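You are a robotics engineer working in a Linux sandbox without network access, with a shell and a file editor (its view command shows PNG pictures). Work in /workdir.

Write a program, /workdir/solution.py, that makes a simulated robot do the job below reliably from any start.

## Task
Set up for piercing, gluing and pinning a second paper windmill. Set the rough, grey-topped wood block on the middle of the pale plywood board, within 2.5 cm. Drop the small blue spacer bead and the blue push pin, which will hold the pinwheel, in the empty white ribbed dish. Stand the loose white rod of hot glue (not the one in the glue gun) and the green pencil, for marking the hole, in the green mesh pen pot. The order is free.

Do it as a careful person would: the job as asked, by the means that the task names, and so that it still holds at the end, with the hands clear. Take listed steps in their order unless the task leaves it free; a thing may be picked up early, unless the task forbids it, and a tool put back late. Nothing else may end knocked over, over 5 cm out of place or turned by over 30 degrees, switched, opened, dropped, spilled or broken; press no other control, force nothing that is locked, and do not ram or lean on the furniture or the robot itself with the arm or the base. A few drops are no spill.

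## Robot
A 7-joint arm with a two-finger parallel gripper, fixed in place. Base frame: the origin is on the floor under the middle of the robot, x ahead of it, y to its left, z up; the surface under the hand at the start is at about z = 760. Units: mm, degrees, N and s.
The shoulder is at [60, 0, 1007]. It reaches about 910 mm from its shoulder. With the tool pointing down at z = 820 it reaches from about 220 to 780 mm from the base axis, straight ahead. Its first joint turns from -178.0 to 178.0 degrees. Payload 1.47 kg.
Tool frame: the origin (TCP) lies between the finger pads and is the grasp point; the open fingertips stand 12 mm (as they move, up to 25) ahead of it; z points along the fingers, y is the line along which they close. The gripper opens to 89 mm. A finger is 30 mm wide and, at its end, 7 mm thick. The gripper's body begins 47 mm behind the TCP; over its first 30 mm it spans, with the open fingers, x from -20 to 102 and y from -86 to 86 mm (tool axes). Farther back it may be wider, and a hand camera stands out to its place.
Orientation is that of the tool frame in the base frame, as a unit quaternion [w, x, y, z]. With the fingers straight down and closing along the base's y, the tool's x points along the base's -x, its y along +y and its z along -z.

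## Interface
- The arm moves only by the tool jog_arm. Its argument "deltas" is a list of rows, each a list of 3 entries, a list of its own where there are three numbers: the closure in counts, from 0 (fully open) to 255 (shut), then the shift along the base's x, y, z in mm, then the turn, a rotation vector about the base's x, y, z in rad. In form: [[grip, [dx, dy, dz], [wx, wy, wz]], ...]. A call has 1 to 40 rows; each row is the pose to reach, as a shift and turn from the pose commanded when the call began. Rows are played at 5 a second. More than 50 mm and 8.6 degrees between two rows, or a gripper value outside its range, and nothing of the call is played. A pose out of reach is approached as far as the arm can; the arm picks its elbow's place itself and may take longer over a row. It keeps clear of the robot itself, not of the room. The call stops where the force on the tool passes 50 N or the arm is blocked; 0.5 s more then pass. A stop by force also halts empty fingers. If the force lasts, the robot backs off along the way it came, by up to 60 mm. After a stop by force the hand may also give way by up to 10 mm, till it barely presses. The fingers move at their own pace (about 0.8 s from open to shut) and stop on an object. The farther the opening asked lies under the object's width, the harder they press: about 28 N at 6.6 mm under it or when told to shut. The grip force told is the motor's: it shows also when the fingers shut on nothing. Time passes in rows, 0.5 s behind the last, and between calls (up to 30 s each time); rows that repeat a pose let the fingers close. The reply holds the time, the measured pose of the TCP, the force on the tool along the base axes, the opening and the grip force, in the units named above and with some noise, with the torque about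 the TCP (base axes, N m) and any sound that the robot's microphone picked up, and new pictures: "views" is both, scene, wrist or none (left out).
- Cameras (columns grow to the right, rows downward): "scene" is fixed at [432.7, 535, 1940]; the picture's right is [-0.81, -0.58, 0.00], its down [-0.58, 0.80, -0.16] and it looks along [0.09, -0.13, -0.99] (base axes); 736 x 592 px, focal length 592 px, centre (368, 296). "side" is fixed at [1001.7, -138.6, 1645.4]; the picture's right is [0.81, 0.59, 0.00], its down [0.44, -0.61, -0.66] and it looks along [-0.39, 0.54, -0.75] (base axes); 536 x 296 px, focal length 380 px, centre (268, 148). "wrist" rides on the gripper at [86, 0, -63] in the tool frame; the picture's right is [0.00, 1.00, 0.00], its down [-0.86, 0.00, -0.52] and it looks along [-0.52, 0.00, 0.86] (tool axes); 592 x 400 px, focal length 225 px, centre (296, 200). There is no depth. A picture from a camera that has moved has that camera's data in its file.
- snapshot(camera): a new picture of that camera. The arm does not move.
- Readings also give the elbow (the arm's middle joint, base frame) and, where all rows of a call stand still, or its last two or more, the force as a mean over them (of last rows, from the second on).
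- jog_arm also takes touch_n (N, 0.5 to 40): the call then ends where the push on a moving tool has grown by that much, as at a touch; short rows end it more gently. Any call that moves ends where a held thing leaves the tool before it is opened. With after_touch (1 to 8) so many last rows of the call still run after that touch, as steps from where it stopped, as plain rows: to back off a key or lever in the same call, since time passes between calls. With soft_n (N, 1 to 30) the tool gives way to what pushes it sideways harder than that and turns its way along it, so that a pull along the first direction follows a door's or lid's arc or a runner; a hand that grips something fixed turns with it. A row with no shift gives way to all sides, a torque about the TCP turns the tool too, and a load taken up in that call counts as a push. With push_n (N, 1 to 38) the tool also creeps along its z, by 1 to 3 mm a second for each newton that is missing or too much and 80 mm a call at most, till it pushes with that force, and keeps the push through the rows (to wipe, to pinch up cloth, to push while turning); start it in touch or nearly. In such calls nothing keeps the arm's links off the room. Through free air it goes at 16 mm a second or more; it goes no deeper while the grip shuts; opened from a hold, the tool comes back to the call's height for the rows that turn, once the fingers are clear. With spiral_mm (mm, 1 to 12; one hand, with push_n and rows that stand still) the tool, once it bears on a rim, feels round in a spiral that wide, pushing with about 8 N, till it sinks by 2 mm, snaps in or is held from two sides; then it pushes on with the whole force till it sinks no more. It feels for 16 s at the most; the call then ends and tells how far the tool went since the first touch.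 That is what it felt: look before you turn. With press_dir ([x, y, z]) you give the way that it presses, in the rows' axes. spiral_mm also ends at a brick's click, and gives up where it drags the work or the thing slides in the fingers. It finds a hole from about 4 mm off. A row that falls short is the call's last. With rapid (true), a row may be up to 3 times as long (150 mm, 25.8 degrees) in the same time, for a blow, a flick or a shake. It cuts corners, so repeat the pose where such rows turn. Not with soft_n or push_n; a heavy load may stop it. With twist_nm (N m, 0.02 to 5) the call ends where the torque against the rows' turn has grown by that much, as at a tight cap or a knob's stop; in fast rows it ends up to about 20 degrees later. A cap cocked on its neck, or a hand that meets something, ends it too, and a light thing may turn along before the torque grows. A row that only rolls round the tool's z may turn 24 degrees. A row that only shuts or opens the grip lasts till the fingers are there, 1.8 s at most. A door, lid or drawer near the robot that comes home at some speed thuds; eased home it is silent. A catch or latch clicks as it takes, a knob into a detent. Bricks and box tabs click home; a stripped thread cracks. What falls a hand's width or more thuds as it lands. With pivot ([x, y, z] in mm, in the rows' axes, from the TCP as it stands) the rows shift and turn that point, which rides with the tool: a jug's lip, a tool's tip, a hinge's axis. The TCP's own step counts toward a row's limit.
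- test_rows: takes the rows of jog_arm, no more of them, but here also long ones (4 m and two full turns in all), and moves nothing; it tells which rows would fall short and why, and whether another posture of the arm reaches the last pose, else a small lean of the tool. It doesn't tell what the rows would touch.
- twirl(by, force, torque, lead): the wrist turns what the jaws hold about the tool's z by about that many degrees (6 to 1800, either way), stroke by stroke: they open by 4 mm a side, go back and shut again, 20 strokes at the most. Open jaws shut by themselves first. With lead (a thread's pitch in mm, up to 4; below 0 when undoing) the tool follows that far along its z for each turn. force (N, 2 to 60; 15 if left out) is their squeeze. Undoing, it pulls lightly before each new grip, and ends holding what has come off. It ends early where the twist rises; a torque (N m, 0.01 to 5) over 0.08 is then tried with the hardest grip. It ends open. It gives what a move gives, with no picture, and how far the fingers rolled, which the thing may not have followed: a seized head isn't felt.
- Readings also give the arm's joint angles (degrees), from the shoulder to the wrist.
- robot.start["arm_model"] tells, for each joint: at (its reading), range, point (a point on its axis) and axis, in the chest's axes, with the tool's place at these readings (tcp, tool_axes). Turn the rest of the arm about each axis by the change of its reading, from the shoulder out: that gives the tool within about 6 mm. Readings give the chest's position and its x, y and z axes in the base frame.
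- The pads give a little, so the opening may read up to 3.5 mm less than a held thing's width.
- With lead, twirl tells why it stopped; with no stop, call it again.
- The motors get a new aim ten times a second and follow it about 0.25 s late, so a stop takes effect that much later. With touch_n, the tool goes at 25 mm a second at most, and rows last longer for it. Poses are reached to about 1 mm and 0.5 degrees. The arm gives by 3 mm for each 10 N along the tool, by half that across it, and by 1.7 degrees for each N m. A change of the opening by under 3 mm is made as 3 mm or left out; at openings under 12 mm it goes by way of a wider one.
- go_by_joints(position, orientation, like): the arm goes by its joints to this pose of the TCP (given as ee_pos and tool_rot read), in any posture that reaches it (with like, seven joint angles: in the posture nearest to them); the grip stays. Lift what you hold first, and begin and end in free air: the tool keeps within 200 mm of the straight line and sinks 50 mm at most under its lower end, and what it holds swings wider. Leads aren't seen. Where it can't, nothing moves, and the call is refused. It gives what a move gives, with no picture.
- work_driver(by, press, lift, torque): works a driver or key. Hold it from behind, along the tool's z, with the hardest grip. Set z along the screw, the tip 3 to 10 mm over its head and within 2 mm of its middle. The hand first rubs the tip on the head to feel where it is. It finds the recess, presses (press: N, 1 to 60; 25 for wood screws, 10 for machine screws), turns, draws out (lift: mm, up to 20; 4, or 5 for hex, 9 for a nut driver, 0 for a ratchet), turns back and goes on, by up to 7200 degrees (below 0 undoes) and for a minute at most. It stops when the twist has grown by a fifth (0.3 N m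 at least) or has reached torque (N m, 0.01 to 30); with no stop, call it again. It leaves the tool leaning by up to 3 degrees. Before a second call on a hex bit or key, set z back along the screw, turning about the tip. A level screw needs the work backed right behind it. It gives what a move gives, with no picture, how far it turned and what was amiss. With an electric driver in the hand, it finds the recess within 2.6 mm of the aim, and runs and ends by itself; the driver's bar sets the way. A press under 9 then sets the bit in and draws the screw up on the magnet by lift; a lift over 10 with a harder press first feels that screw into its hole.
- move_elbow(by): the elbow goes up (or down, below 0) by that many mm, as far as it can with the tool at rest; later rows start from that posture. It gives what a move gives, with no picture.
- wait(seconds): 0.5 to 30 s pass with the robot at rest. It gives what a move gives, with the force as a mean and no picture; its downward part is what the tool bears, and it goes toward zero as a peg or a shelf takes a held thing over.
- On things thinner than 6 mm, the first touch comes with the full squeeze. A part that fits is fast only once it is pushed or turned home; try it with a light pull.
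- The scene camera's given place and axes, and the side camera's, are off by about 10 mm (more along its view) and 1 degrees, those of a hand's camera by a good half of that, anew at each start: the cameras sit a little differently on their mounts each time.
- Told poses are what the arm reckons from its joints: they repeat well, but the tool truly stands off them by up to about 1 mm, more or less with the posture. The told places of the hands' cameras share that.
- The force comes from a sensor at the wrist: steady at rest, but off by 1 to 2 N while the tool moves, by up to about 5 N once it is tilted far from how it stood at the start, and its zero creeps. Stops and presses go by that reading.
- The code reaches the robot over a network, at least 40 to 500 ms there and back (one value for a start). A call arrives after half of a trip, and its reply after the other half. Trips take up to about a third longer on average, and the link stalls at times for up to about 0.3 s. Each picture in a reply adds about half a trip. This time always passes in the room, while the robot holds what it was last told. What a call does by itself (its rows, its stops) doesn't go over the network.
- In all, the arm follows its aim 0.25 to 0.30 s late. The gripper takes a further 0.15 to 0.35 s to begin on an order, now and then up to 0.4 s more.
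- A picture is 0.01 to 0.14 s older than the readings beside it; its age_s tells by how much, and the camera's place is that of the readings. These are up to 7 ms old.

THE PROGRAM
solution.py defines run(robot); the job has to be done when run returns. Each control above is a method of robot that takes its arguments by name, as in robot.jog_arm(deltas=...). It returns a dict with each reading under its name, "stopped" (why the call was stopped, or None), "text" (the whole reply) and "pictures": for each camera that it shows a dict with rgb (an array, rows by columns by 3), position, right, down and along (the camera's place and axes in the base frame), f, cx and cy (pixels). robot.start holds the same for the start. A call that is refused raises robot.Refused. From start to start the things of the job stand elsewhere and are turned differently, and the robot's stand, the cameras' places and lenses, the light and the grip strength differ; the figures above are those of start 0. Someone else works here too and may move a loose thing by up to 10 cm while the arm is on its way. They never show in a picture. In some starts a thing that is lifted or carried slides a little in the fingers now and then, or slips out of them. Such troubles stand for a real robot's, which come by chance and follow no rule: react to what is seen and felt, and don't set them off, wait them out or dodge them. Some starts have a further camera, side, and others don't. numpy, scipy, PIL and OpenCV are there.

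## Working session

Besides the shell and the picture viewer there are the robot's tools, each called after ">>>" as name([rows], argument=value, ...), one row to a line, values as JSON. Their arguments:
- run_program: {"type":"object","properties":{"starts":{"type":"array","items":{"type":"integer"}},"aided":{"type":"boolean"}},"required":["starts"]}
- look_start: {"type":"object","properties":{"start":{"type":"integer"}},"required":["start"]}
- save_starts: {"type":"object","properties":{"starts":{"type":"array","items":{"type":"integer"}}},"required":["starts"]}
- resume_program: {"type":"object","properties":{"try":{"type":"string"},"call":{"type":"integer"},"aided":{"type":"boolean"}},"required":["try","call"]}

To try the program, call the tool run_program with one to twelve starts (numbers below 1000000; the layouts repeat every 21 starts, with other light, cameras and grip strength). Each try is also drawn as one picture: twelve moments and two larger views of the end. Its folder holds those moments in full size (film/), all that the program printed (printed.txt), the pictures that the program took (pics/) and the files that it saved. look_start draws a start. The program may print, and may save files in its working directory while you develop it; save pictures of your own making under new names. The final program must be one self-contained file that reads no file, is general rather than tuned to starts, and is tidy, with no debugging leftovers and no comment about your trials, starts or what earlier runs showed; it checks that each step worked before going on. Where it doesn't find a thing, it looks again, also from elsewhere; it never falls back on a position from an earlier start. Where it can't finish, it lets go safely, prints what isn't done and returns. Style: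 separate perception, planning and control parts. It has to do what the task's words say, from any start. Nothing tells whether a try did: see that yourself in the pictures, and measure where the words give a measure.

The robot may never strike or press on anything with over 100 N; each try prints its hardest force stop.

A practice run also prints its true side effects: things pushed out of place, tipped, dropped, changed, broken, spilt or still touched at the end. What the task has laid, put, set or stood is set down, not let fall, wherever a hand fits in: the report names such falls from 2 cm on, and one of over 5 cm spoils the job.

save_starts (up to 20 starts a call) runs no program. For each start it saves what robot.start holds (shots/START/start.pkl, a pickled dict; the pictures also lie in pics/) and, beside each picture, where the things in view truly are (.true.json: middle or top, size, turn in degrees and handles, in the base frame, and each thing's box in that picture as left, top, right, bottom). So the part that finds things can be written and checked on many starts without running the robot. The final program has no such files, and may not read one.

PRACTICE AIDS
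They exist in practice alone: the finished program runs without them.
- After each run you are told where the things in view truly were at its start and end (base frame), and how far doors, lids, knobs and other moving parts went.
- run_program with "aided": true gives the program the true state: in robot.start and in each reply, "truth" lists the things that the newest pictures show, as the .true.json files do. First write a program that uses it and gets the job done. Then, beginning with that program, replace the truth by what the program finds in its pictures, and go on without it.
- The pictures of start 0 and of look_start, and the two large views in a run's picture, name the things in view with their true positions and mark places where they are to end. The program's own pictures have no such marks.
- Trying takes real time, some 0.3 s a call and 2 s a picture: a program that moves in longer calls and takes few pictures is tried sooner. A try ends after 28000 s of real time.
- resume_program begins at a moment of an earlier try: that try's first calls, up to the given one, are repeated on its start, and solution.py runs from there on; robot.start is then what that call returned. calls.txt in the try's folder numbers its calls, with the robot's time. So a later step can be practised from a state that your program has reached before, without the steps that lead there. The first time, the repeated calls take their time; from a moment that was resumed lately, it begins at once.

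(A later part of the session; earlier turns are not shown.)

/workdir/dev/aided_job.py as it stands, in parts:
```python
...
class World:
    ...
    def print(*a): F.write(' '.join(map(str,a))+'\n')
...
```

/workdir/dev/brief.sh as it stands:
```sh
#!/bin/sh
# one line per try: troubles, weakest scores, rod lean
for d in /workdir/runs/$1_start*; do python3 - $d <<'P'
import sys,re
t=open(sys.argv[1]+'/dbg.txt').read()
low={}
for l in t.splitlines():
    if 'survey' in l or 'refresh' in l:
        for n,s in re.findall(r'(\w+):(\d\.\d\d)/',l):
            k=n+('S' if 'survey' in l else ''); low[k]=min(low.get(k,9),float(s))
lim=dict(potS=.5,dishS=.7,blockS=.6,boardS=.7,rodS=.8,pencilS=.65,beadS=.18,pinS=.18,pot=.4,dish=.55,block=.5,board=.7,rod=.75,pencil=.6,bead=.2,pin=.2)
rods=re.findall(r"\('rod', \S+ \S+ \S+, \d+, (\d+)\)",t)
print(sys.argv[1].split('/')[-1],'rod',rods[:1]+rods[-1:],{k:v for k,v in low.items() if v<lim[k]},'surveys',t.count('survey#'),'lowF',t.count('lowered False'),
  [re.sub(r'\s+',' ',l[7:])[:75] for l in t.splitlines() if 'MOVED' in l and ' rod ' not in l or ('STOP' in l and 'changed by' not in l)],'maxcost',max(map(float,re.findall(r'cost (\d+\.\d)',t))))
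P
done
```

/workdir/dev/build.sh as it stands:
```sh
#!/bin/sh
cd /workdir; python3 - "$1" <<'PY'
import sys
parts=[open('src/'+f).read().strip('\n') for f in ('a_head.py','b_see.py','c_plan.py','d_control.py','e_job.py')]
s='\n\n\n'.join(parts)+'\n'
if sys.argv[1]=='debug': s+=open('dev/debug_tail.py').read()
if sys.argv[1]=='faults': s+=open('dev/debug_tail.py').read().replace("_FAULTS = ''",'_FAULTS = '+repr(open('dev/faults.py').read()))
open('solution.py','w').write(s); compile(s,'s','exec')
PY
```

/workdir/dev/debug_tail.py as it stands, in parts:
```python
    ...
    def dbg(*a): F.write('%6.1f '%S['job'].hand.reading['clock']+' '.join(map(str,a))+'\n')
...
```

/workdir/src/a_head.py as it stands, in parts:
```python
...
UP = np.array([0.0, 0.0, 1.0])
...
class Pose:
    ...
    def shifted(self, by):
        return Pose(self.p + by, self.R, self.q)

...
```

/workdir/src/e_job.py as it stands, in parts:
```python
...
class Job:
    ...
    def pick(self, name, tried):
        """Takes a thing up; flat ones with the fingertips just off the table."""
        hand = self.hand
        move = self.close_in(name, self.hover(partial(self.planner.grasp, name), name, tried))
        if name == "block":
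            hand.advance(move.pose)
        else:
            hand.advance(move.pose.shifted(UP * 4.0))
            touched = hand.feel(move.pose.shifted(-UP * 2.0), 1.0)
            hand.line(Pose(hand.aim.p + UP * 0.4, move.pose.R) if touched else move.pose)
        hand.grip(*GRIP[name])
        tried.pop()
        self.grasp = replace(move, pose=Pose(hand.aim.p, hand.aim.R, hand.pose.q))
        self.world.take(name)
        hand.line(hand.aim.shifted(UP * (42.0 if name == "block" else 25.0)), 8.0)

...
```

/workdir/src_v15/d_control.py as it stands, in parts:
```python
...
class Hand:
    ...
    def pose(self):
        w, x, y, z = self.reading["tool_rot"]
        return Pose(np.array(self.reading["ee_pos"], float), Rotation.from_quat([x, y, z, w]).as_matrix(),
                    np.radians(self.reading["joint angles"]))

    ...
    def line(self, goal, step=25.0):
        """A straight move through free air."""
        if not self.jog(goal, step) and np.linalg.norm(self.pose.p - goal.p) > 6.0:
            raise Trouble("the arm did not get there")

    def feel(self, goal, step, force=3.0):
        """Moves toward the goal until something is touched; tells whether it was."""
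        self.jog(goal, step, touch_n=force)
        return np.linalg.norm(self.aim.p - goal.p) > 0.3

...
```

View /workdir/view/a.png

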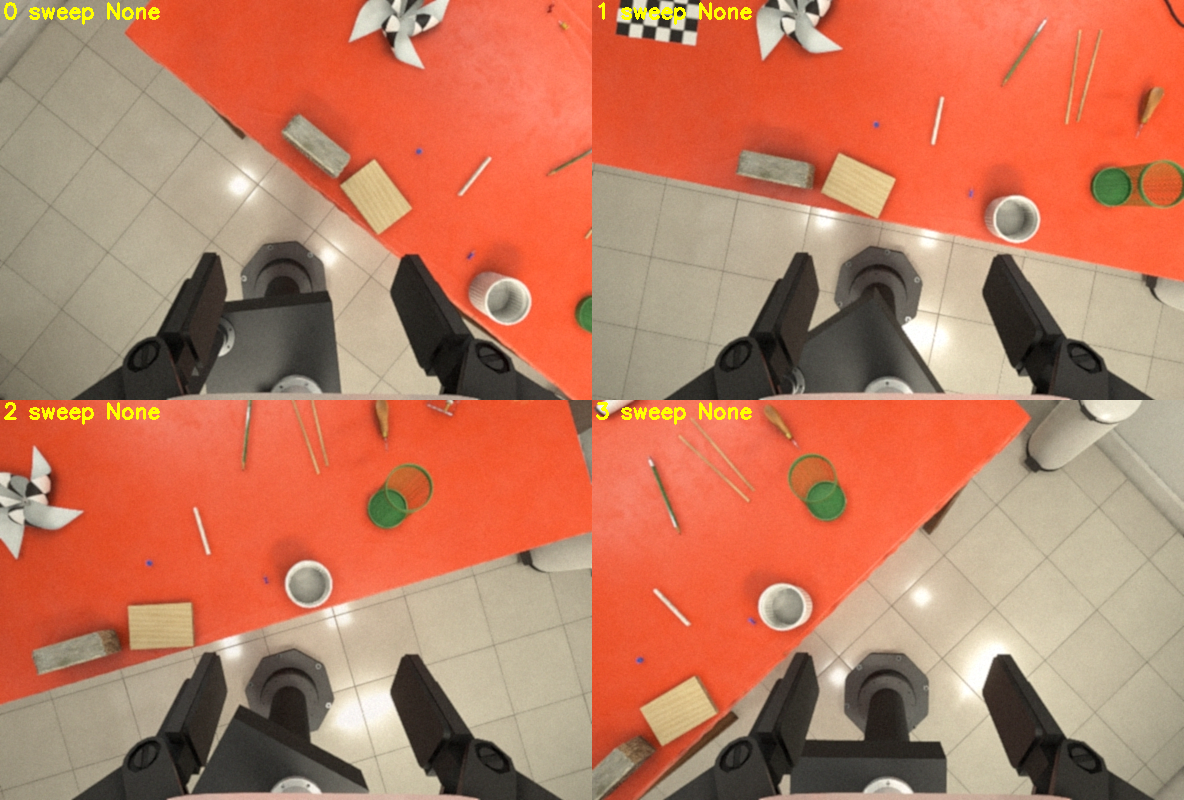

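>>> run_program(starts=[83,90,91,92,94,95,96,97,98,99,100,104], aided=true)

```text
start 83: the program ran to its end; ended at 336 s after 192 calls; force stops 0; side effects: none; picture: runs/025_start83/film.png
truly, at the start (base frame, mm): rough wood block middle [182.0, 406.0, 782.0], turned -45.0 degrees; plywood base board middle [296.0, 479.0, 764.0], turned 45.0 degrees; spacer bead middle [500.0, 138.0, 763.0], turned 80.0 degrees; paint dish middle [463.0, 247.0, 783.0], turned 136.0 degrees; hot glue refill middle [417.0, 460.0, 763.0], turned -45.0 degrees; pen pot middle [698.0, 152.0, 809.0], turned 113.0 degrees; wooden windmill stand middle [912.0, 672.0, 782.0], turned -45.0 degrees; pencil middle [556.0, 296.0, 764.0], turned 142.0 degrees
truly, at the end (base frame, mm): rough wood block middle [294.0, 480.0, 791.0], turned -134.0 degrees; plywood base board middle [296.0, 479.0, 764.0], turned 45.0 degrees; spacer bead middle [472.0, 250.0, 771.0], turned 91.0 degrees; paint dish middle [463.0, 247.0, 783.0], turned 137.0 degrees; push pin middle [460.0, 248.0, 773.0], turned -71.0 degrees; hot glue refill middle [695.0, 163.0, 811.0], turned -179.0 degrees; pen pot middle [698.0, 152.0, 809.0], turned 113.0 degrees; wooden windmill stand middle [912.0, 672.0, 782.0], turned -45.0 degrees; pencil middle [714.0, 158.0, 836.0], turned 41.0 degrees; bradawl middle [791.0, 230.0, 769.0], turned 133.0 degrees; bamboo stick middle [741.0, 362.0, 762.0], turned 42.0 degrees; bamboo stick middle [711.0, 378.0, 762.0], turned 48.0 degrees; hot glue gun middle [933.0, 149.0, 810.0], turned -173.0 degrees; glue gun trigger middle [940.0, 150.0, 799.0], slid to -0.0 (shut 0.0, open 12.0)
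truly, parts that move: glue gun trigger slides from 0 (shut) to 12 (open) mm: -0 at the start, -0 to -0 on the way, -0 at the end; chequered pinwheel hub turns from 0 (shut) to 360 (open) degrees: 0 at the start, 0 to 0 on the way, 0 at the end; glue gun switch slides from 0 (shut) to 8 (open) mm: 0 at the start, 0 to 0 on the way, 0 at the end
pencil: it slipped out of the fingers
Done: block on the board, bead and pin in the dish, rod and pencil in the pot.

start 90: the program ran to its end; ended at 247 s after 154 calls; force stops 0; side effects: none; picture: runs/025_start90/film.png
truly, at the start (base frame, mm): rough wood block middle [135.0, 552.0, 782.0], turned -45.0 degrees; plywood base board middle [293.0, 542.0, 764.0], turned 144.0 degrees; spacer bead middle [207.0, 429.0, 763.0], turned -178.0 degrees; paint dish middle [423.0, 191.0, 783.0], turned -23.0 degrees; push pin middle [395.0, 296.0, 764.0], turned -45.0 degrees; hot glue refill middle [417.0, 460.0, 763.0], turned -45.0 degrees; pen pot middle [700.0, 26.0, 809.0], turned 126.0 degrees; wooden windmill stand middle [924.0, 707.0, 782.0], turned -134.0 degrees; pencil middle [616.0, 428.0, 764.0], turned -93.0 degrees
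truly, at the end (base frame, mm): rough wood block middle [298.0, 541.0, 791.0], turned -36.0 degrees; plywood base board middle [293.0, 543.0, 764.0], turned 144.0 degrees; paint dish middle [423.0, 191.0, 783.0], turned -23.0 degrees; hot glue refill middle [700.0, 14.0, 811.0], turned 2.0 degrees; pen pot middle [700.0, 26.0, 809.0], turned 126.0 degrees; wooden windmill stand middle [924.0, 707.0, 782.0], turned -134.0 degrees; pencil middle [716.0, 21.0, 836.0], turned -42.0 degrees; bradawl middle [791.0, 230.0, 769.0], turned 133.0 degrees; hot glue gun middle [933.0, 150.0, 810.0], turned -173.0 degrees; glue gun trigger middle [940.0, 150.0, 799.0], slid to -0.0 (shut 0.0, open 12.0); bamboo stick middle [741.0, 362.0, 762.0], turned 42.0 degrees; bamboo stick middle [710.0, 379.0, 762.0], turned 48.0 degrees
truly, parts that move: chequered pinwheel hub turns from 0 (shut) to 360 (open) degrees: 0 at the start, 0 to 0 on the way, 0 at the end; glue gun switch slides from 0 (shut) to 8 (open) mm: 0 at the start, 0 to 0 on the way, 0 at the end; glue gun trigger slides from 0 (shut) to 12 (open) mm: -0 at the start, -0 to -0 on the way, -0 at the end
Done: block on the board, bead and pin in the dish, rod and pencil in the pot.

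start 91: the program ran to its end; ended at 259 s after 163 calls; force stops 0; side effects: none; picture: runs/025_start91/film.png
truly, at the start (base frame, mm): rough wood block middle [29.0, 703.0, 782.0], turned -45.0 degrees; plywood base board middle [323.0, 654.0, 764.0], turned -4.0 degrees; spacer bead middle [367.0, 514.0, 763.0], turned -46.0 degrees; paint dish middle [687.0, 151.0, 783.0], turned -83.0 degrees; push pin middle [466.0, 367.0, 764.0], turned -45.0 degrees; hot glue refill middle [488.0, 531.0, 763.0], turned -45.0 degrees; pen pot middle [637.0, 369.0, 809.0], turned -86.0 degrees; wooden windmill stand middle [967.0, 734.0, 782.0], turned 136.0 degrees; pencil middle [404.0, 308.0, 764.0], turned 134.0 degrees
truly, at the end (base frame, mm): rough wood block middle [322.0, 656.0, 791.0], turned 176.0 degrees; plywood base board middle [323.0, 654.0, 764.0], turned -4.0 degrees; spacer bead middle [688.0, 163.0, 771.0], turned -56.0 degrees; paint dish middle [687.0, 151.0, 783.0], turned -83.0 degrees; push pin middle [685.0, 148.0, 772.0], turned -34.0 degrees; hot glue refill middle [647.0, 361.0, 811.0], turned 41.0 degrees; pen pot middle [637.0, 369.0, 809.0], turned -86.0 degrees; wooden windmill stand middle [967.0, 734.0, 782.0], turned 136.0 degrees; pencil middle [652.0, 370.0, 835.0], turned 179.0 degrees; bamboo stick middle [781.0, 449.0, 762.0], turned 48.0 degrees; bamboo stick middle [812.0, 433.0, 762.0], turned 42.0 degrees; bradawl middle [862.0, 301.0, 769.0], turned 133.0 degrees
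truly, parts that move: chequered pinwheel hub turns from 0 (shut) to 360 (open) degrees: 0 at the start, 0 to 0 on the way, 0 at the end; glue gun trigger slides from 0 (shut) to 12 (open) mm: -0 at the start, -0 to -0 on the way, -0 at the end
Done: block on the board, bead and pin in the dish, rod and pencil in the pot.

start 92: the program ran to its end; ended at 285 s after 169 calls; force stops 0; side effects: none; picture: runs/025_start92/film.png
truly, at the start (base frame, mm): rough wood block middle [413.0, 531.0, 782.0], turned -90.0 degrees; plywood base board middle [538.0, 179.0, 764.0], turned 159.0 degrees; paint dish middle [508.0, -112.0, 783.0], turned -134.0 degrees; hot glue refill middle [620.0, 80.0, 763.0], turned -90.0 degrees; pen pot middle [576.0, -355.0, 809.0], turned 162.0 degrees; wooden windmill stand middle [1120.0, -120.0, 782.0], turned -90.0 degrees; pencil middle [760.0, 5.0, 764.0], turned 172.0 degrees
truly, at the end (base frame, mm): rough wood block middle [535.0, 181.0, 791.0], turned 159.0 degrees; plywood base board middle [538.0, 179.0, 764.0], turned 159.0 degrees; paint dish middle [508.0, -112.0, 783.0], turned -134.0 degrees; hot glue refill middle [567.0, -364.0, 811.0], turned -58.0 degrees; pen pot middle [576.0, -355.0, 809.0], turned 162.0 degrees; wooden windmill stand middle [1120.0, -120.0, 782.0], turned -90.0 degrees; pencil middle [582.0, -371.0, 836.0], turned -82.0 degrees; bradawl middle [722.0, -347.0, 769.0], turned 88.0 degrees; glue gun switch middle [785.0, -520.0, 862.0], slid to 0.0 (shut 0.0, open 8.0); hot glue gun middle [765.0, -504.0, 810.0], turned 142.0 degrees; bamboo stick middle [780.0, -218.0, 762.0], turned -3.0 degrees; bamboo stick middle [770.0, -185.0, 762.0], turned 3.0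 degrees
truly, parts that move: chequered pinwheel hub turns from 0 (shut) to 360 (open) degrees: 0 at the start, 0 to 0 on the way, 0 at the end; glue gun switch slides from 0 (shut) to 8 (open) mm: 0 at the start, 0 to 0 on the way, 0 at the end
Done: block on the board, bead and pin in the dish, rod and pencil in the pot.

start 94: the program ran to its end; ended at 329 s after 169 calls; force stops 0; side effects: none; picture: runs/025_start94/film.png
truly, at the start (base frame, mm): rough wood block middle [171.0, 741.0, 782.0], turned -45.0 degrees; plywood base board middle [452.0, 620.0, 764.0], turned 57.0 degrees; spacer bead middle [318.0, 600.0, 763.0], turned 76.0 degrees; paint dish middle [602.0, 363.0, 783.0], turned 118.0 degrees; hot glue refill middle [452.0, 495.0, 763.0], turned -45.0 degrees; pen pot middle [743.0, 38.0, 809.0], turned 51.0 degrees; wooden windmill stand middle [947.0, 707.0, 782.0], turned -45.0 degrees; pencil middle [549.0, 118.0, 764.0], turned -69.0 degrees
truly, at the end (base frame, mm): rough wood block middle [449.0, 616.0, 791.0], turned -123.0 degrees; plywood base board middle [452.0, 619.0, 764.0], turned 57.0 degrees; spacer bead middle [605.0, 370.0, 771.0], turned 90.0 degrees; paint dish middle [602.0, 363.0, 783.0], turned 118.0 degrees; hot glue refill middle [747.0, 50.0, 811.0], turned 161.0 degrees; pen pot middle [743.0, 38.0, 809.0], turned 51.0 degrees; wooden windmill stand middle [947.0, 707.0, 782.0], turned -45.0 degrees; pencil middle [759.0, 43.0, 836.0], turned 28.0 degrees; bradawl middle [827.0, 266.0, 769.0], turned 133.0 degrees; hot glue gun middle [968.0, 185.0, 810.0], turned -173.0 degrees; glue gun trigger middle [975.0, 186.0, 799.0], slid to -0.0 (shut 0.0, open 12.0); bamboo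 stick middle [776.0, 398.0, 762.0], turned 42.0 degrees; bamboo stick middle [746.0, 414.0, 762.0], turned 48.0 degrees
truly, parts that move: chequered pinwheel hub turns from 0 (shut) to 360 (open) degrees: 0 at the start, 0 to 0 on the way, 0 at the end; glue gun trigger slides from 0 (shut) to 12 (open) mm: -0 at the start, -0 to -0 on the way, -0 at the end; glue gun switch slides from 0 (shut) to 8 (open) mm: 0 at the start, 0 to 0 on the way, 0 at the end
Done: block on the board, bead and pin in the dish, rod and pencil in the pot.

start 95: the program ran to its end; ended at 354 s after 211 calls; force stops 0; side effects: none; picture: runs/025_start95/film.png
truly, at the start (base frame, mm): rough wood block middle [118.0, 671.0, 782.0], turned -45.0 degrees; plywood base board middle [377.0, 612.0, 764.0], turned -101.0 degrees; paint dish middle [592.0, 277.0, 783.0], turned -38.0 degrees; hot glue refill middle [488.0, 531.0, 763.0], turned -45.0 degrees; pen pot middle [658.0, 113.0, 809.0], turned 17.0 degrees; wooden windmill stand middle [983.0, 743.0, 782.0], turned -45.0 degrees; pencil middle [623.0, 586.0, 764.0], turned -131.0 degrees
truly, at the end (base frame, mm): rough wood block middle [375.0, 610.0, 791.0], turned -101.0 degrees; plywood base board middle [377.0, 612.0, 764.0], turned -101.0 degrees; spacer bead middle [598.0, 283.0, 771.0], turned -67.0 degrees; paint dish middle [592.0, 277.0, 783.0], turned -38.0 degrees; push pin middle [593.0, 276.0, 774.0], turned -46.0 degrees; hot glue refill middle [663.0, 102.0, 811.0], turned 1.0 degrees; pen pot middle [658.0, 113.0, 809.0], turned 17.0 degrees; wooden windmill stand middle [983.0, 743.0, 782.0], turned -45.0 degrees; pencil middle [669.0, 125.0, 836.0], turned 34.0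 degrees; bradawl middle [862.0, 301.0, 769.0], turned 133.0 degrees; bamboo stick middle [781.0, 449.0, 762.0], turned 48.0 degrees; bamboo stick middle [812.0, 433.0, 762.0], turned 42.0 degrees; hot glue gun middle [1004.0, 220.0, 810.0], turned -173.0 degrees
truly, parts that move: glue gun trigger slides from 0 (shut) to 12 (open) mm: -0 at the start, -0 to -0 on the way, -0 at the end; chequered pinwheel hub turns from 0 (shut) to 360 (open) degrees: 0 at the start, 0 to 0 on the way, 0 at the end
pencil: the pencil has moved
pencil: it slipped out of the fingers
Done: block on the board, bead and pin in the dish, rod and pencil in the pot.

start 96: the program ran to its end; ended at 286 s after 157 calls; force stops 0; side effects: none; picture: runs/025_start96/film.png
truly, at the start (base frame, mm): rough wood block middle [288.0, 548.0, 782.0], turned -45.0 degrees; plywood base board middle [212.0, 414.0, 764.0], turned -67.0 degrees; spacer bead middle [344.0, 313.0, 763.0], turned -106.0 degrees; paint dish middle [561.0, 428.0, 783.0], turned 27.0 degrees; push pin middle [395.0, 296.0, 764.0], turned -45.0 degrees; hot glue refill middle [417.0, 460.0, 763.0], turned -45.0 degrees; pen pot middle [644.0, 35.0, 809.0], turned 54.0 degrees; wooden windmill stand middle [905.0, 700.0, 782.0], turned 45.0 degrees; pencil middle [550.0, 242.0, 764.0], turned -54.0 degrees
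truly, at the end (base frame, mm): rough wood block middle [211.0, 414.0, 791.0], turned -66.0 degrees; plywood base board middle [212.0, 414.0, 764.0], turned -67.0 degrees; spacer bead middle [568.0, 435.0, 771.0], turned -122.0 degrees; paint dish middle [561.0, 428.0, 783.0], turned 27.0 degrees; hot glue refill middle [644.0, 24.0, 810.0], turned -16.0 degrees; pen pot middle [644.0, 35.0, 809.0], turned 54.0 degrees; wooden windmill stand middle [905.0, 700.0, 782.0], turned 45.0 degrees; pencil middle [661.0, 36.0, 836.0], turned -18.0 degrees; bradawl middle [791.0, 230.0, 769.0], turned 133.0 degrees; hot glue gun middle [933.0, 150.0, 810.0], turned -173.0 degrees; glue gun trigger middle [940.0, 150.0, 799.0], slid to -0.0 (shut 0.0, open 12.0); bamboo stick middle [741.0, 362.0, 762.0], turned 42.0 degrees; bamboo stick middle [710.0, 379.0, 762.0], turned 48.0 degrees
truly, parts that move: chequered pinwheel hub turns from 0 (shut) to 360 (open) degrees: 0 at the start, 0 to 0 on the way, 0 at the end; glue gun trigger slides from 0 (shut) to 12 (open) mm: -0 at the start, -0 to -0 on the way, -0 at the end; glue gun switch slides from 0 (shut) to 8 (open) mm: 0 at the start, 0 to 0 on the way, 0 at the end
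Done: block on the board, bead and pin in the dish, rod and pencil in the pot.

start 97: the program ran to its end; ended at 331 s after 194 calls; force stops 0; side effects: none; picture: runs/025_start97/film.png
truly, at the start (base frame, mm): rough wood block middle [287.0, 435.0, 782.0], turned -45.0 degrees; plywood base board middle [365.0, 610.0, 764.0], turned -126.0 degrees; spacer bead middle [360.0, 229.0, 763.0], turned -5.0 degrees; paint dish middle [436.0, 195.0, 783.0], turned 41.0 degrees; hot glue refill middle [417.0, 460.0, 763.0], turned -45.0 degrees; pen pot middle [548.0, 82.0, 809.0], turned -53.0 degrees; wooden windmill stand middle [943.0, 723.0, 782.0], turned -144.0 degrees; pencil middle [602.0, 132.0, 764.0], turned 130.0 degrees
truly, at the end (base frame, mm): rough wood block middle [365.0, 611.0, 791.0], turned -126.0 degrees; plywood base board middle [365.0, 610.0, 764.0], turned -126.0 degrees; spacer bead middle [521.0, 248.0, 771.0], turned -81.0 degrees; paint dish middle [517.0, 244.0, 783.0], turned 40.0 degrees; push pin middle [515.0, 243.0, 774.0], turned -56.0 degrees; hot glue refill middle [536.0, 87.0, 811.0], turned -120.0 degrees; pen pot middle [548.0, 82.0, 809.0], turned -53.0 degrees; wooden windmill stand middle [943.0, 723.0, 782.0], turned -144.0 degrees; pencil middle [533.0, 75.0, 836.0], turned -158.0 degrees; bradawl middle [791.0, 230.0, 769.0], turned 133.0 degrees; bamboo stick middle [710.0, 379.0, 762.0], turned 48.0 degrees; bamboo stick middle [741.0, 362.0, 762.0], turned 42.0 degrees
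truly, parts that move: chequered pinwheel hub turns from 0 (shut) to 360 (open) degrees: 0 at the start, 0 to 0 on the way, 0 at the end
bead: the dish is not where it was
Done: block on the board, bead and pin in the dish, rod and pencil in the pot.

start 98: the program ran to its end; ended at 361 s after 190 calls; force stops 0; side effects: none; picture: runs/025_start98/film.png
truly, at the start (base frame, mm): rough wood block middle [154.0, 614.0, 782.0], turned -45.0 degrees; plywood base board middle [219.0, 386.0, 764.0], turned 138.0 degrees; spacer bead middle [310.0, 446.0, 763.0], turned -47.0 degrees; paint dish middle [501.0, 243.0, 783.0], turned 120.0 degrees; hot glue refill middle [417.0, 460.0, 763.0], turned -45.0 degrees; pen pot middle [586.0, 80.0, 809.0], turned -51.0 degrees; wooden windmill stand middle [912.0, 672.0, 782.0], turned -45.0 degrees; pencil middle [532.0, 393.0, 764.0], turned -31.0 degrees
truly, at the end (base frame, mm): rough wood block middle [216.0, 388.0, 791.0], turned -43.0 degrees; plywood base board middle [219.0, 386.0, 764.0], turned 138.0 degrees; spacer bead middle [504.0, 250.0, 771.0], turned -61.0 degrees; paint dish middle [501.0, 243.0, 783.0], turned 120.0 degrees; push pin middle [504.0, 238.0, 772.0], turned -47.0 degrees; hot glue refill middle [579.0, 89.0, 811.0], turned -139.0 degrees; pen pot middle [587.0, 81.0, 809.0], turned -51.0 degrees; wooden windmill stand middle [912.0, 672.0, 782.0], turned -45.0 degrees; pencil middle [577.0, 69.0, 835.0], turned 36.0 degrees; bradawl middle [791.0, 230.0, 769.0], turned 133.0 degrees; bamboo stick middle [710.0, 379.0, 762.0], turned 48.0 degrees; bamboo stick middle [741.0, 362.0, 762.0], turned 42.0 degrees; hot glue gun middle [933.0, 150.0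, 810.0], turned -173.0 degrees
truly, parts that move: chequered pinwheel hub turns from 0 (shut) to 360 (open) degrees: 0 at the start, 0 to 0 on the way, 0 at the end
block: the block has moved
Done: block on the board, bead and pin in the dish, rod and pencil in the pot.

start 99: the program ran to its end; ended at 247 s after 165 calls; force stops 0; side effects: none; picture: runs/025_start99/film.png
truly, at the start (base frame, mm): rough wood block middle [53.0, 573.0, 782.0], turned -45.0 degrees; plywood base board middle [286.0, 341.0, 764.0], turned 102.0 degrees; paint dish middle [614.0, 351.0, 783.0], turned 117.0 degrees; hot glue refill middle [452.0, 424.0, 763.0], turned -45.0 degrees; pen pot middle [645.0, 61.0, 809.0], turned 85.0 degrees; wooden windmill stand middle [947.0, 637.0, 782.0], turned -45.0 degrees; pencil middle [509.0, 297.0, 764.0], turned 114.0 degrees
truly, at the end (base frame, mm): rough wood block middle [288.0, 334.0, 791.0], turned -77.0 degrees; plywood base board middle [286.0, 341.0, 764.0], turned 102.0 degrees; spacer bead middle [621.0, 354.0, 771.0], turned -30.0 degrees; paint dish middle [614.0, 351.0, 783.0], turned 117.0 degrees; push pin middle [603.0, 358.0, 772.0], turned -164.0 degrees; hot glue refill middle [644.0, 49.0, 811.0], turned -20.0 degrees; pen pot middle [645.0, 61.0, 809.0], turned 85.0 degrees; wooden windmill stand middle [947.0, 637.0, 782.0], turned -45.0 degrees; pencil middle [659.0, 53.0, 836.0], turned -39.0 degrees; bradawl middle [827.0, 195.0, 769.0], turned 133.0 degrees; bamboo stick middle [746.0, 343.0, 762.0], turned 48.0 degrees; bamboo stick middle [776.0, 327.0, 762.0], turned 42.0 degrees; hot glue gun middle [968.0, 114.0, 810.0], turned -173.0 degrees; glue gun trigger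 middle [975.0, 115.0, 799.0], slid to -0.0 (shut 0.0, open 12.0)
truly, parts that move: glue gun trigger slides from 0 (shut) to 12 (open) mm: -0 at the start, -0 to -0 on the way, -0 at the end; glue gun switch slides from 0 (shut) to 8 (open) mm: 0 at the start, 0 to 0 on the way, 0 at the end
Done: block on the board, bead and pin in the dish, rod and pencil in the pot.

start 100: the program ran to its end; ended at 276 s after 165 calls; force stops 0; side effects: none; picture: runs/025_start100/film.png
truly, at the start (base frame, mm): rough wood block middle [52.0, 649.0, 782.0], turned -45.0 degrees; plywood base board middle [291.0, 615.0, 764.0], turned -179.0 degrees; spacer bead middle [253.0, 451.0, 763.0], turned 65.0 degrees; paint dish middle [693.0, 180.0, 783.0], turned -68.0 degrees; hot glue refill middle [452.0, 495.0, 763.0], turned -45.0 degrees; pen pot middle [761.0, 47.0, 809.0], turned -127.0 degrees; wooden windmill stand middle [937.0, 717.0, 782.0], turned -60.0 degrees; pencil middle [363.0, 349.0, 764.0], turned -114.0 degrees
truly, at the end (base frame, mm): rough wood block middle [290.0, 619.0, 791.0], turned 0.0 degrees; plywood base board middle [291.0, 615.0, 764.0], turned -179.0 degrees; spacer bead middle [697.0, 187.0, 771.0], turned 32.0 degrees; paint dish middle [693.0, 180.0, 783.0], turned -68.0 degrees; push pin middle [692.0, 179.0, 773.0], turned -55.0 degrees; hot glue refill middle [762.0, 59.0, 811.0], turned 161.0 degrees; pen pot middle [761.0, 47.0, 809.0], turned -127.0 degrees; wooden windmill stand middle [937.0, 717.0, 782.0], turned -60.0 degrees; pencil middle [773.0, 34.0, 836.0], turned -20.0 degrees; hot glue gun middle [968.0, 185.0, 810.0], turned -173.0 degrees; bradawl middle [827.0, 266.0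, 769.0], turned 133.0 degrees; glue gun trigger middle [975.0, 186.0, 799.0], slid to -0.0 (shut 0.0, open 12.0); bamboo stick middle [776.0, 398.0, 762.0], turned 42.0 degrees; bamboo stick middle [746.0, 414.0, 762.0], turned 48.0 degrees
truly, parts that move: chequered pinwheel hub turns from 0 (shut) to 360 (open) degrees: 0 at the start, 0 to 0 on the way, 0 at the end; glue gun switch slides from 0 (shut) to 8 (open) mm: 0 at the start, 0 to 0 on the way, 0 at the end; glue gun trigger slides from 0 (shut) to 12 (open) mm: -0 at the start, -0 to -0 on the way, -0 at the end
Done: block on the board, bead and pin in the dish, rod and pencil in the pot.

start 104: the program ran to its end; ended at 276 s after 164 calls; force stops 0; side effects: none; picture: runs/025_start104/film.png
truly, at the start (base frame, mm): rough wood block middle [182.0, 406.0, 782.0], turned -45.0 degrees; plywood base board middle [296.0, 479.0, 764.0], turned 46.0 degrees; spacer bead middle [500.0, 138.0, 763.0], turned 80.0 degrees; paint dish middle [463.0, 247.0, 783.0], turned 137.0 degrees; hot glue refill middle [417.0, 460.0, 763.0], turned -45.0 degrees; pen pot middle [698.0, 152.0, 809.0], turned 113.0 degrees; wooden windmill stand middle [912.0, 672.0, 782.0], turned -45.0 degrees; pencil middle [556.0, 296.0, 764.0], turned 142.0 degrees
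truly, at the end (base frame, mm): rough wood block middle [297.0, 478.0, 791.0], turned -134.0 degrees; plywood base board middle [296.0, 479.0, 764.0], turned 46.0 degrees; spacer bead middle [470.0, 250.0, 771.0], turned 79.0 degrees; paint dish middle [463.0, 247.0, 783.0], turned 137.0 degrees; push pin middle [461.0, 229.0, 773.0], turned 167.0 degrees; hot glue refill middle [695.0, 165.0, 811.0], turned -179.0 degrees; pen pot middle [698.0, 152.0, 809.0], turned 113.0 degrees; wooden windmill stand middle [912.0, 672.0, 782.0], turned -45.0 degrees; pencil middle [715.0, 156.0, 836.0], turned 40.0 degrees; bradawl middle [791.0, 230.0, 769.0], turned 133.0 degrees; bamboo stick middle [741.0, 362.0, 762.0], turned 42.0 degrees; bamboo stick middle [710.0, 379.0, 762.0], turned 48.0 degrees; hot glue gun middle [933.0, 150.0, 810.0], turned -173.0 degrees; glue gun trigger middle [940.0, 150.0, 799.0], slid to -0.0 (shut 0.0, open 12.0)
truly, parts that move: glue gun trigger slides from 0 (shut) to 12 (open) mm: -0 at the start, -0 to -0 on the way, -0 at the end; chequered pinwheel hub turns from 0 (shut) to 360 (open) degrees: 0 at the start, 0 to 0 on the way, 0 at the end; glue gun switch slides from 0 (shut) to 8 (open) mm: 0 at the start, 0 to 0 on the way, 0 at the end
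Done: block on the board, bead and pin in the dish, rod and pencil in the pot.
```

```bash
cd /workdir; dev/brief.sh 025
```

```text
025_start100 rod ['25', '25'] {} surveys 1 lowF 0 [] maxcost 4.7
025_start104 rod ['24', '24'] {} surveys 1 lowF 0 [] maxcost 7.1
025_start83 rod ['25', '25'] {} surveys 2 lowF 0 [' STOP the held thing left the tool; the commanded pose is now the measured ', ' MOVED pencil [556.0, 296.0, 764.0] [612.0, 298.0, 764.0] tilt 112'] maxcost 5.4
025_start90 rod ['25', '25'] {'pinS': 0.15, 'block': 0.45} surveys 1 lowF 0 [] maxcost 4.8
025_start91 rod ['23', '23'] {} surveys 1 lowF 0 [] maxcost 4.4
025_start92 rod ['25', '25'] {} surveys 1 lowF 0 [] maxcost 5.2
025_start94 rod ['23', '23'] {} surveys 1 lowF 0 [] maxcost 4.6
025_start95 rod ['26', '26'] {'pencilS': 0.63, 'pencil': 0.29} surveys 3 lowF 0 [' MOVED pencil [623.0, 586.0, 764.0] [648.0, 630.0, 764.0] tilt 0'] maxcost 4.4
025_start96 rod ['26', '27'] {} surveys 1 lowF 0 [] maxcost 4.7
025_start97 rod ['24', '24'] {} surveys 2 lowF 0 [' MOVED dish [436.0, 195.0, 783.0] [517.0, 244.0, 783.0] tilt 0', ' MOVED bead [443.0, 199.0, 822.0] [353.0, 236.0, 763.0] tilt 0'] maxcost 4.5
025_start98 rod ['25', '25'] {} surveys 2 lowF 0 [' MOVED block [154.0, 614.0, 782.0] [101.0, 625.0, 782.0] tilt 0'] maxcost 4.6
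025_start99 rod ['25', '25'] {} surveys 1 lowF 0 [] maxcost 4.4
```

```bash
cd /workdir; grep -H "slipped" runs/009*/dbg.txt runs/01[1-59]*/dbg.txt runs/02[3-5]*/dbg.txt | sed -E 's/runs\/([0-9]+_start[0-9]+).*PRINT (\w+):.*/\2 \1/' | sort | awk '{a[$1]=a[$1]" "$2; n[$1]++} END{for(k in a) print k,n[k],a[k]}'; for s in 025_start95 025_start83 024_start93 023_start72; do echo $s; grep -B5 "slipped" runs/$s/dbg.txt | cut -c1-150; done; grep -n "left the tool" -B4 runs/025_start83/calls.txt | cut -c1-220 | tail
```

```text
pencil 13  009_start19 011_start19 011_start19 012_start26 014_start43 014_start43 015_start53 015_start59 023_start72 024_start84 024_start93 025_start83 025_start95
block 8  009_start19 011_start19 014_start41 019_start65 019_start67 023_start73 023_start74 024_start81
025_start95
 246.1   refresh#27 pencil:0.99/1.0/5
 246.1 GRASP pencil [613.1, 589.2, 789.1] az 49 tilt 30 gap 26.0 cost 4.3 1.8s
 250.1   refresh#28 pencil:0.99/1.0/5
 250.1   hover pencil [613.3, 589.7, 789.1] az 49 tilt 30 gap 26.0 cost 4.3
 255.4   refresh#29 pencil:0.92/1.0/5
 264.4 PRINT pencil: it slipped out of the fingers
025_start83
 211.9   hover pencil [515.1, 328.6, 789.1] az -38 tilt 30 gap 26.0 cost 3.4
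 217.5   refresh#22 pencil:0.82/1.0/3
 222.8   STOP stopped in row 6: the force on the tool changed by as much as was aske [515.4, 327.9, 789.1]
 227.3   picked gap 7.6 z 789.5
 231.1   STOP the held thing left the tool; the commanded pose is now the measured o [612.8, 243.6, 993.5]
 232.4 PRINT pencil: it slipped out of the fingers
024_start93
 215.7   refresh#22 pencil:0.45/1.0/4
 215.7   hover pencil [596.0, 193.7, 789.1] az 140 tilt 30 gap 26.0 cost 2.9
 221.1   refresh#23 pencil:0.77/1.0/4
 225.9   STOP stopped in row 6: the force on the tool changed by as much as was aske [596.3, 192.8, 789.2]
 230.4   STOP stopped in row 4: the held thing left the tool; the commanded pose is  [595.9, 193.1, 814.5]
 231.7 PRINT pencil: it slipped out of the fingers
023_start72
 737.8   hover pencil [595.7, 192.4, 789.1] az 139 tilt 30 gap 26.0 cost 2.4
 743.1   refresh#83 pencil:0.71/1.0/5
 748.0   STOP stopped in row 6: the force on the tool changed by as much as was aske [596.8, 192.2, 789.3]
 752.2   picked gap 7.7 z 789.7
 755.5   STOP the held thing left the tool; the commanded pose is now the measured o [603.0, 203.9, 926.2]
 756.7 PRINT pencil: it slipped out of the fingers
```

```bash
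cd /workdir; awk '$2>250 && $2<268' runs/025_start95/calls.txt | head -3; sed -n 1,3p runs/025_start95/calls.txt | cut -c1-200; python3 - <<'P'
import re,glob,collections,numpy as np
D=collections.defaultdict(list); no=[]
for f in glob.glob('/workdir/runs/01[2-9]*/dbg.txt')+glob.glob('/workdir/runs/02[3-5]*/dbg.txt'):
    L=open(f).read().splitlines(); hov=None
    for i,l in enumerate(L):
        m=re.search(r'hover (bead|pin|rod|pencil) \[(.*?)\]',l)
        if m:
            p=eval(m[2]); nxt=L[i+1:i+4]; st=[x for x in nxt if 'changed by as much' in x]
            if st:
                z=eval(st[0][st[0].index('['):])[2]; D[m[1]].append((z-p[2],int(re.search(r'row (\d+)',st[0])[1])))
            elif any('picked' in x or 'slipped' in x or 'missed' in x for x in nxt): no.append((f[14:-8],m[1],np.round(p).tolist(),nxt[-2][8:50]))
for k,v in D.items(): v=np.array(v); print(k,len(v),np.percentile(v[:,0],[0,5,50,95,100]).round(1),collections.Counter(v[:,1]))
for x in no: print(x)
P
```

```text
146 250.1 s go_by_joints
147 250.3 s snapshot
148 251.5 s jog_arm
1 1.8 s go_by_joints
2 3.5 s go_by_joints
3 5.2 s go_by_joints
bead 82 [-0.9 -0.4  0.2  0.8  1.4] Counter({np.float64(6.0): 78, np.float64(5.0): 4})
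pin 78 [-0.9 -0.4  0.2  0.9  1.3] Counter({np.float64(6.0): 72, np.float64(5.0): 6})
rod 84 [-1.3 -0.7  0.2  1.1  1.3] Counter({np.float64(6.0): 75, np.float64(5.0): 9})
pencil 80 [-0.5 -0.2  0.2  1.3  1.6] Counter({np.float64(6.0): 80})
('015_start51', 'pin', [461.0, 363.0, 785.0], ' picked gap 8.5 z 785.1')
('015_start51', 'pencil', [594.0, 196.0, 789.0], ' picked gap 7.5 z 789.1')
('014_start38', 'pencil', [591.0, 362.0, 789.0], ' picked gap 7.5 z 789.1')
('019_start65', 'bead', [645.0, 438.0, 787.0], ' picked gap 11.1 z 787.0')
('019_start65', 'pencil', [581.0, 451.0, 789.0], ' picked gap 6.8 z 789.1')
('012_start30', 'pin', [461.0, 362.0, 785.0], ' picked gap 8.4 z 784.8')
('012_start30', 'rod', [459.0, 502.0, 789.0], ' picked gap 6.8 z 789.1')
('012_start30', 'pencil', [606.0, 184.0, 789.0], ' picked gap 7.6 z 789.1')
('013_start30', 'bead', [365.0, 352.0, 785.0], ' picked gap 12.0 z 784.8')
('013_start30', 'pin', [461.0, 363.0, 785.0], ' picked gap 8.4 z 784.8')
('013_start30', 'rod', [575.0, 341.0, 788.0], ' picked gap 6.8 z 788.3')
('013_start30', 'pencil', [597.0, 193.0, 789.0], ' picked gap 7.6 z 789.1')
('013_start32', 'bead', [588.0, 425.0, 785.0], ' picked gap 12.0 z 784.8')
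('013_start32', 'rod', [458.0, 503.0, 789.0], ' picked gap 6.9 z 789.1')
('013_start32', 'pencil', [595.0, 555.0, 789.0], ' picked gap 7.6 z 789.1')
('019_start64', 'pencil', [660.0, 79.0, 788.0], ' picked gap 6.6 z 788.4')
('025_start90', 'pencil', [612.0, 389.0, 789.0], ' picked gap 7.6 z 789.1')
('025_start99', 'pencil', [492.0, 332.0, 789.0], ' picked gap 7.7 z 789.1')
('025_start95', 'pencil', [613.0, 590.0, 789.0], 'RINT pencil: it slipped out of the fingers')
('025_start95', 'pencil', [622.0, 599.0, 789.0], ' picked gap 6.7 z 789.1')
('025_start92', 'pencil', [718.0, 12.0, 789.0], ' picked gap 6.7 z 789.1')
('025_start94', 'bead', [317.0, 600.0, 785.0], ' picked gap 12.1 z 784.8')
('025_start94', 'pin', [426.0, 327.0, 785.0], ' picked gap 8.4 z 784.8')
('025_start94', 'rod', [423.0, 466.0, 789.0], ' picked gap 6.8 z 789.1')
('025_start94', 'pencil', [563.0, 81.0, 789.0], ' picked gap 7.8 z 789.1')
('024_start89', 'pencil', [687.0, 464.0, 789.0], ' picked gap 7.6 z 789.1')
('024_start80', 'pencil', [591.0, 362.0, 789.0], ' picked gap 7.7 z 789.1')
```

```bash
cd /workdir; python3 - <<'P'
def sub(f,a,b):
    s=open(f).read(); assert s.count(a)==1,(f,a,s.count(a))
    open(f,'w').write(s.replace(a,b))
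sub('src/e_job.py','''            touched = hand.feel(move.pose.shifted(-UP * 2.0), 1.0)
            hand.line(Pose(hand.aim.p + UP * 0.4, move.pose.R) if touched else move.pose)
''','''            hand.feel(move.pose.shifted(-UP * 6.0), 1.0)
            hand.line(Pose(hand.aim.p + UP * 0.4, move.pose.R))
''')
P
dev/build.sh debug; cat > dev/touch.py <<'P'
import re,glob,collections,sys,numpy as np
D=collections.defaultdict(list); no=[]; G=collections.defaultdict(list)
for f in glob.glob('/workdir/runs/'+sys.argv[1]+'*/dbg.txt'):
    L=open(f).read().splitlines()
    for i,l in enumerate(L):
        m=re.search(r'hover (bead|pin|rod|pencil) \[(.*?)\]',l)
        if m:
            p=eval(m[2]); nxt=L[i+1:i+4]; st=[x for x in nxt if 'changed by as much' in x]
            G[m[1]]+=[float(g) for x in nxt for g in re.findall(r'picked gap (\S+)',x)]
            if st: D[m[1]].append((eval(st[0][st[0].index('['):])[2]-p[2],int(re.search(r'row (\d+)',st[0])[1])))
            elif any('picked' in x or 'slipped' in x or 'missed' in x for x in nxt): no.append((f[14:-8],m[1],np.round(p).tolist(),nxt[-2][8:50]))
for k,v in D.items(): v=np.array(v); print(k,len(v),np.percentile(v[:,0],[0,5,50,95,100]).round(1),dict(collections.Counter(v[:,1].astype(int).tolist())),'gaps',np.percentile(G[k],[0,50,100]))
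print(no)
P
```

```text
(no output)
```

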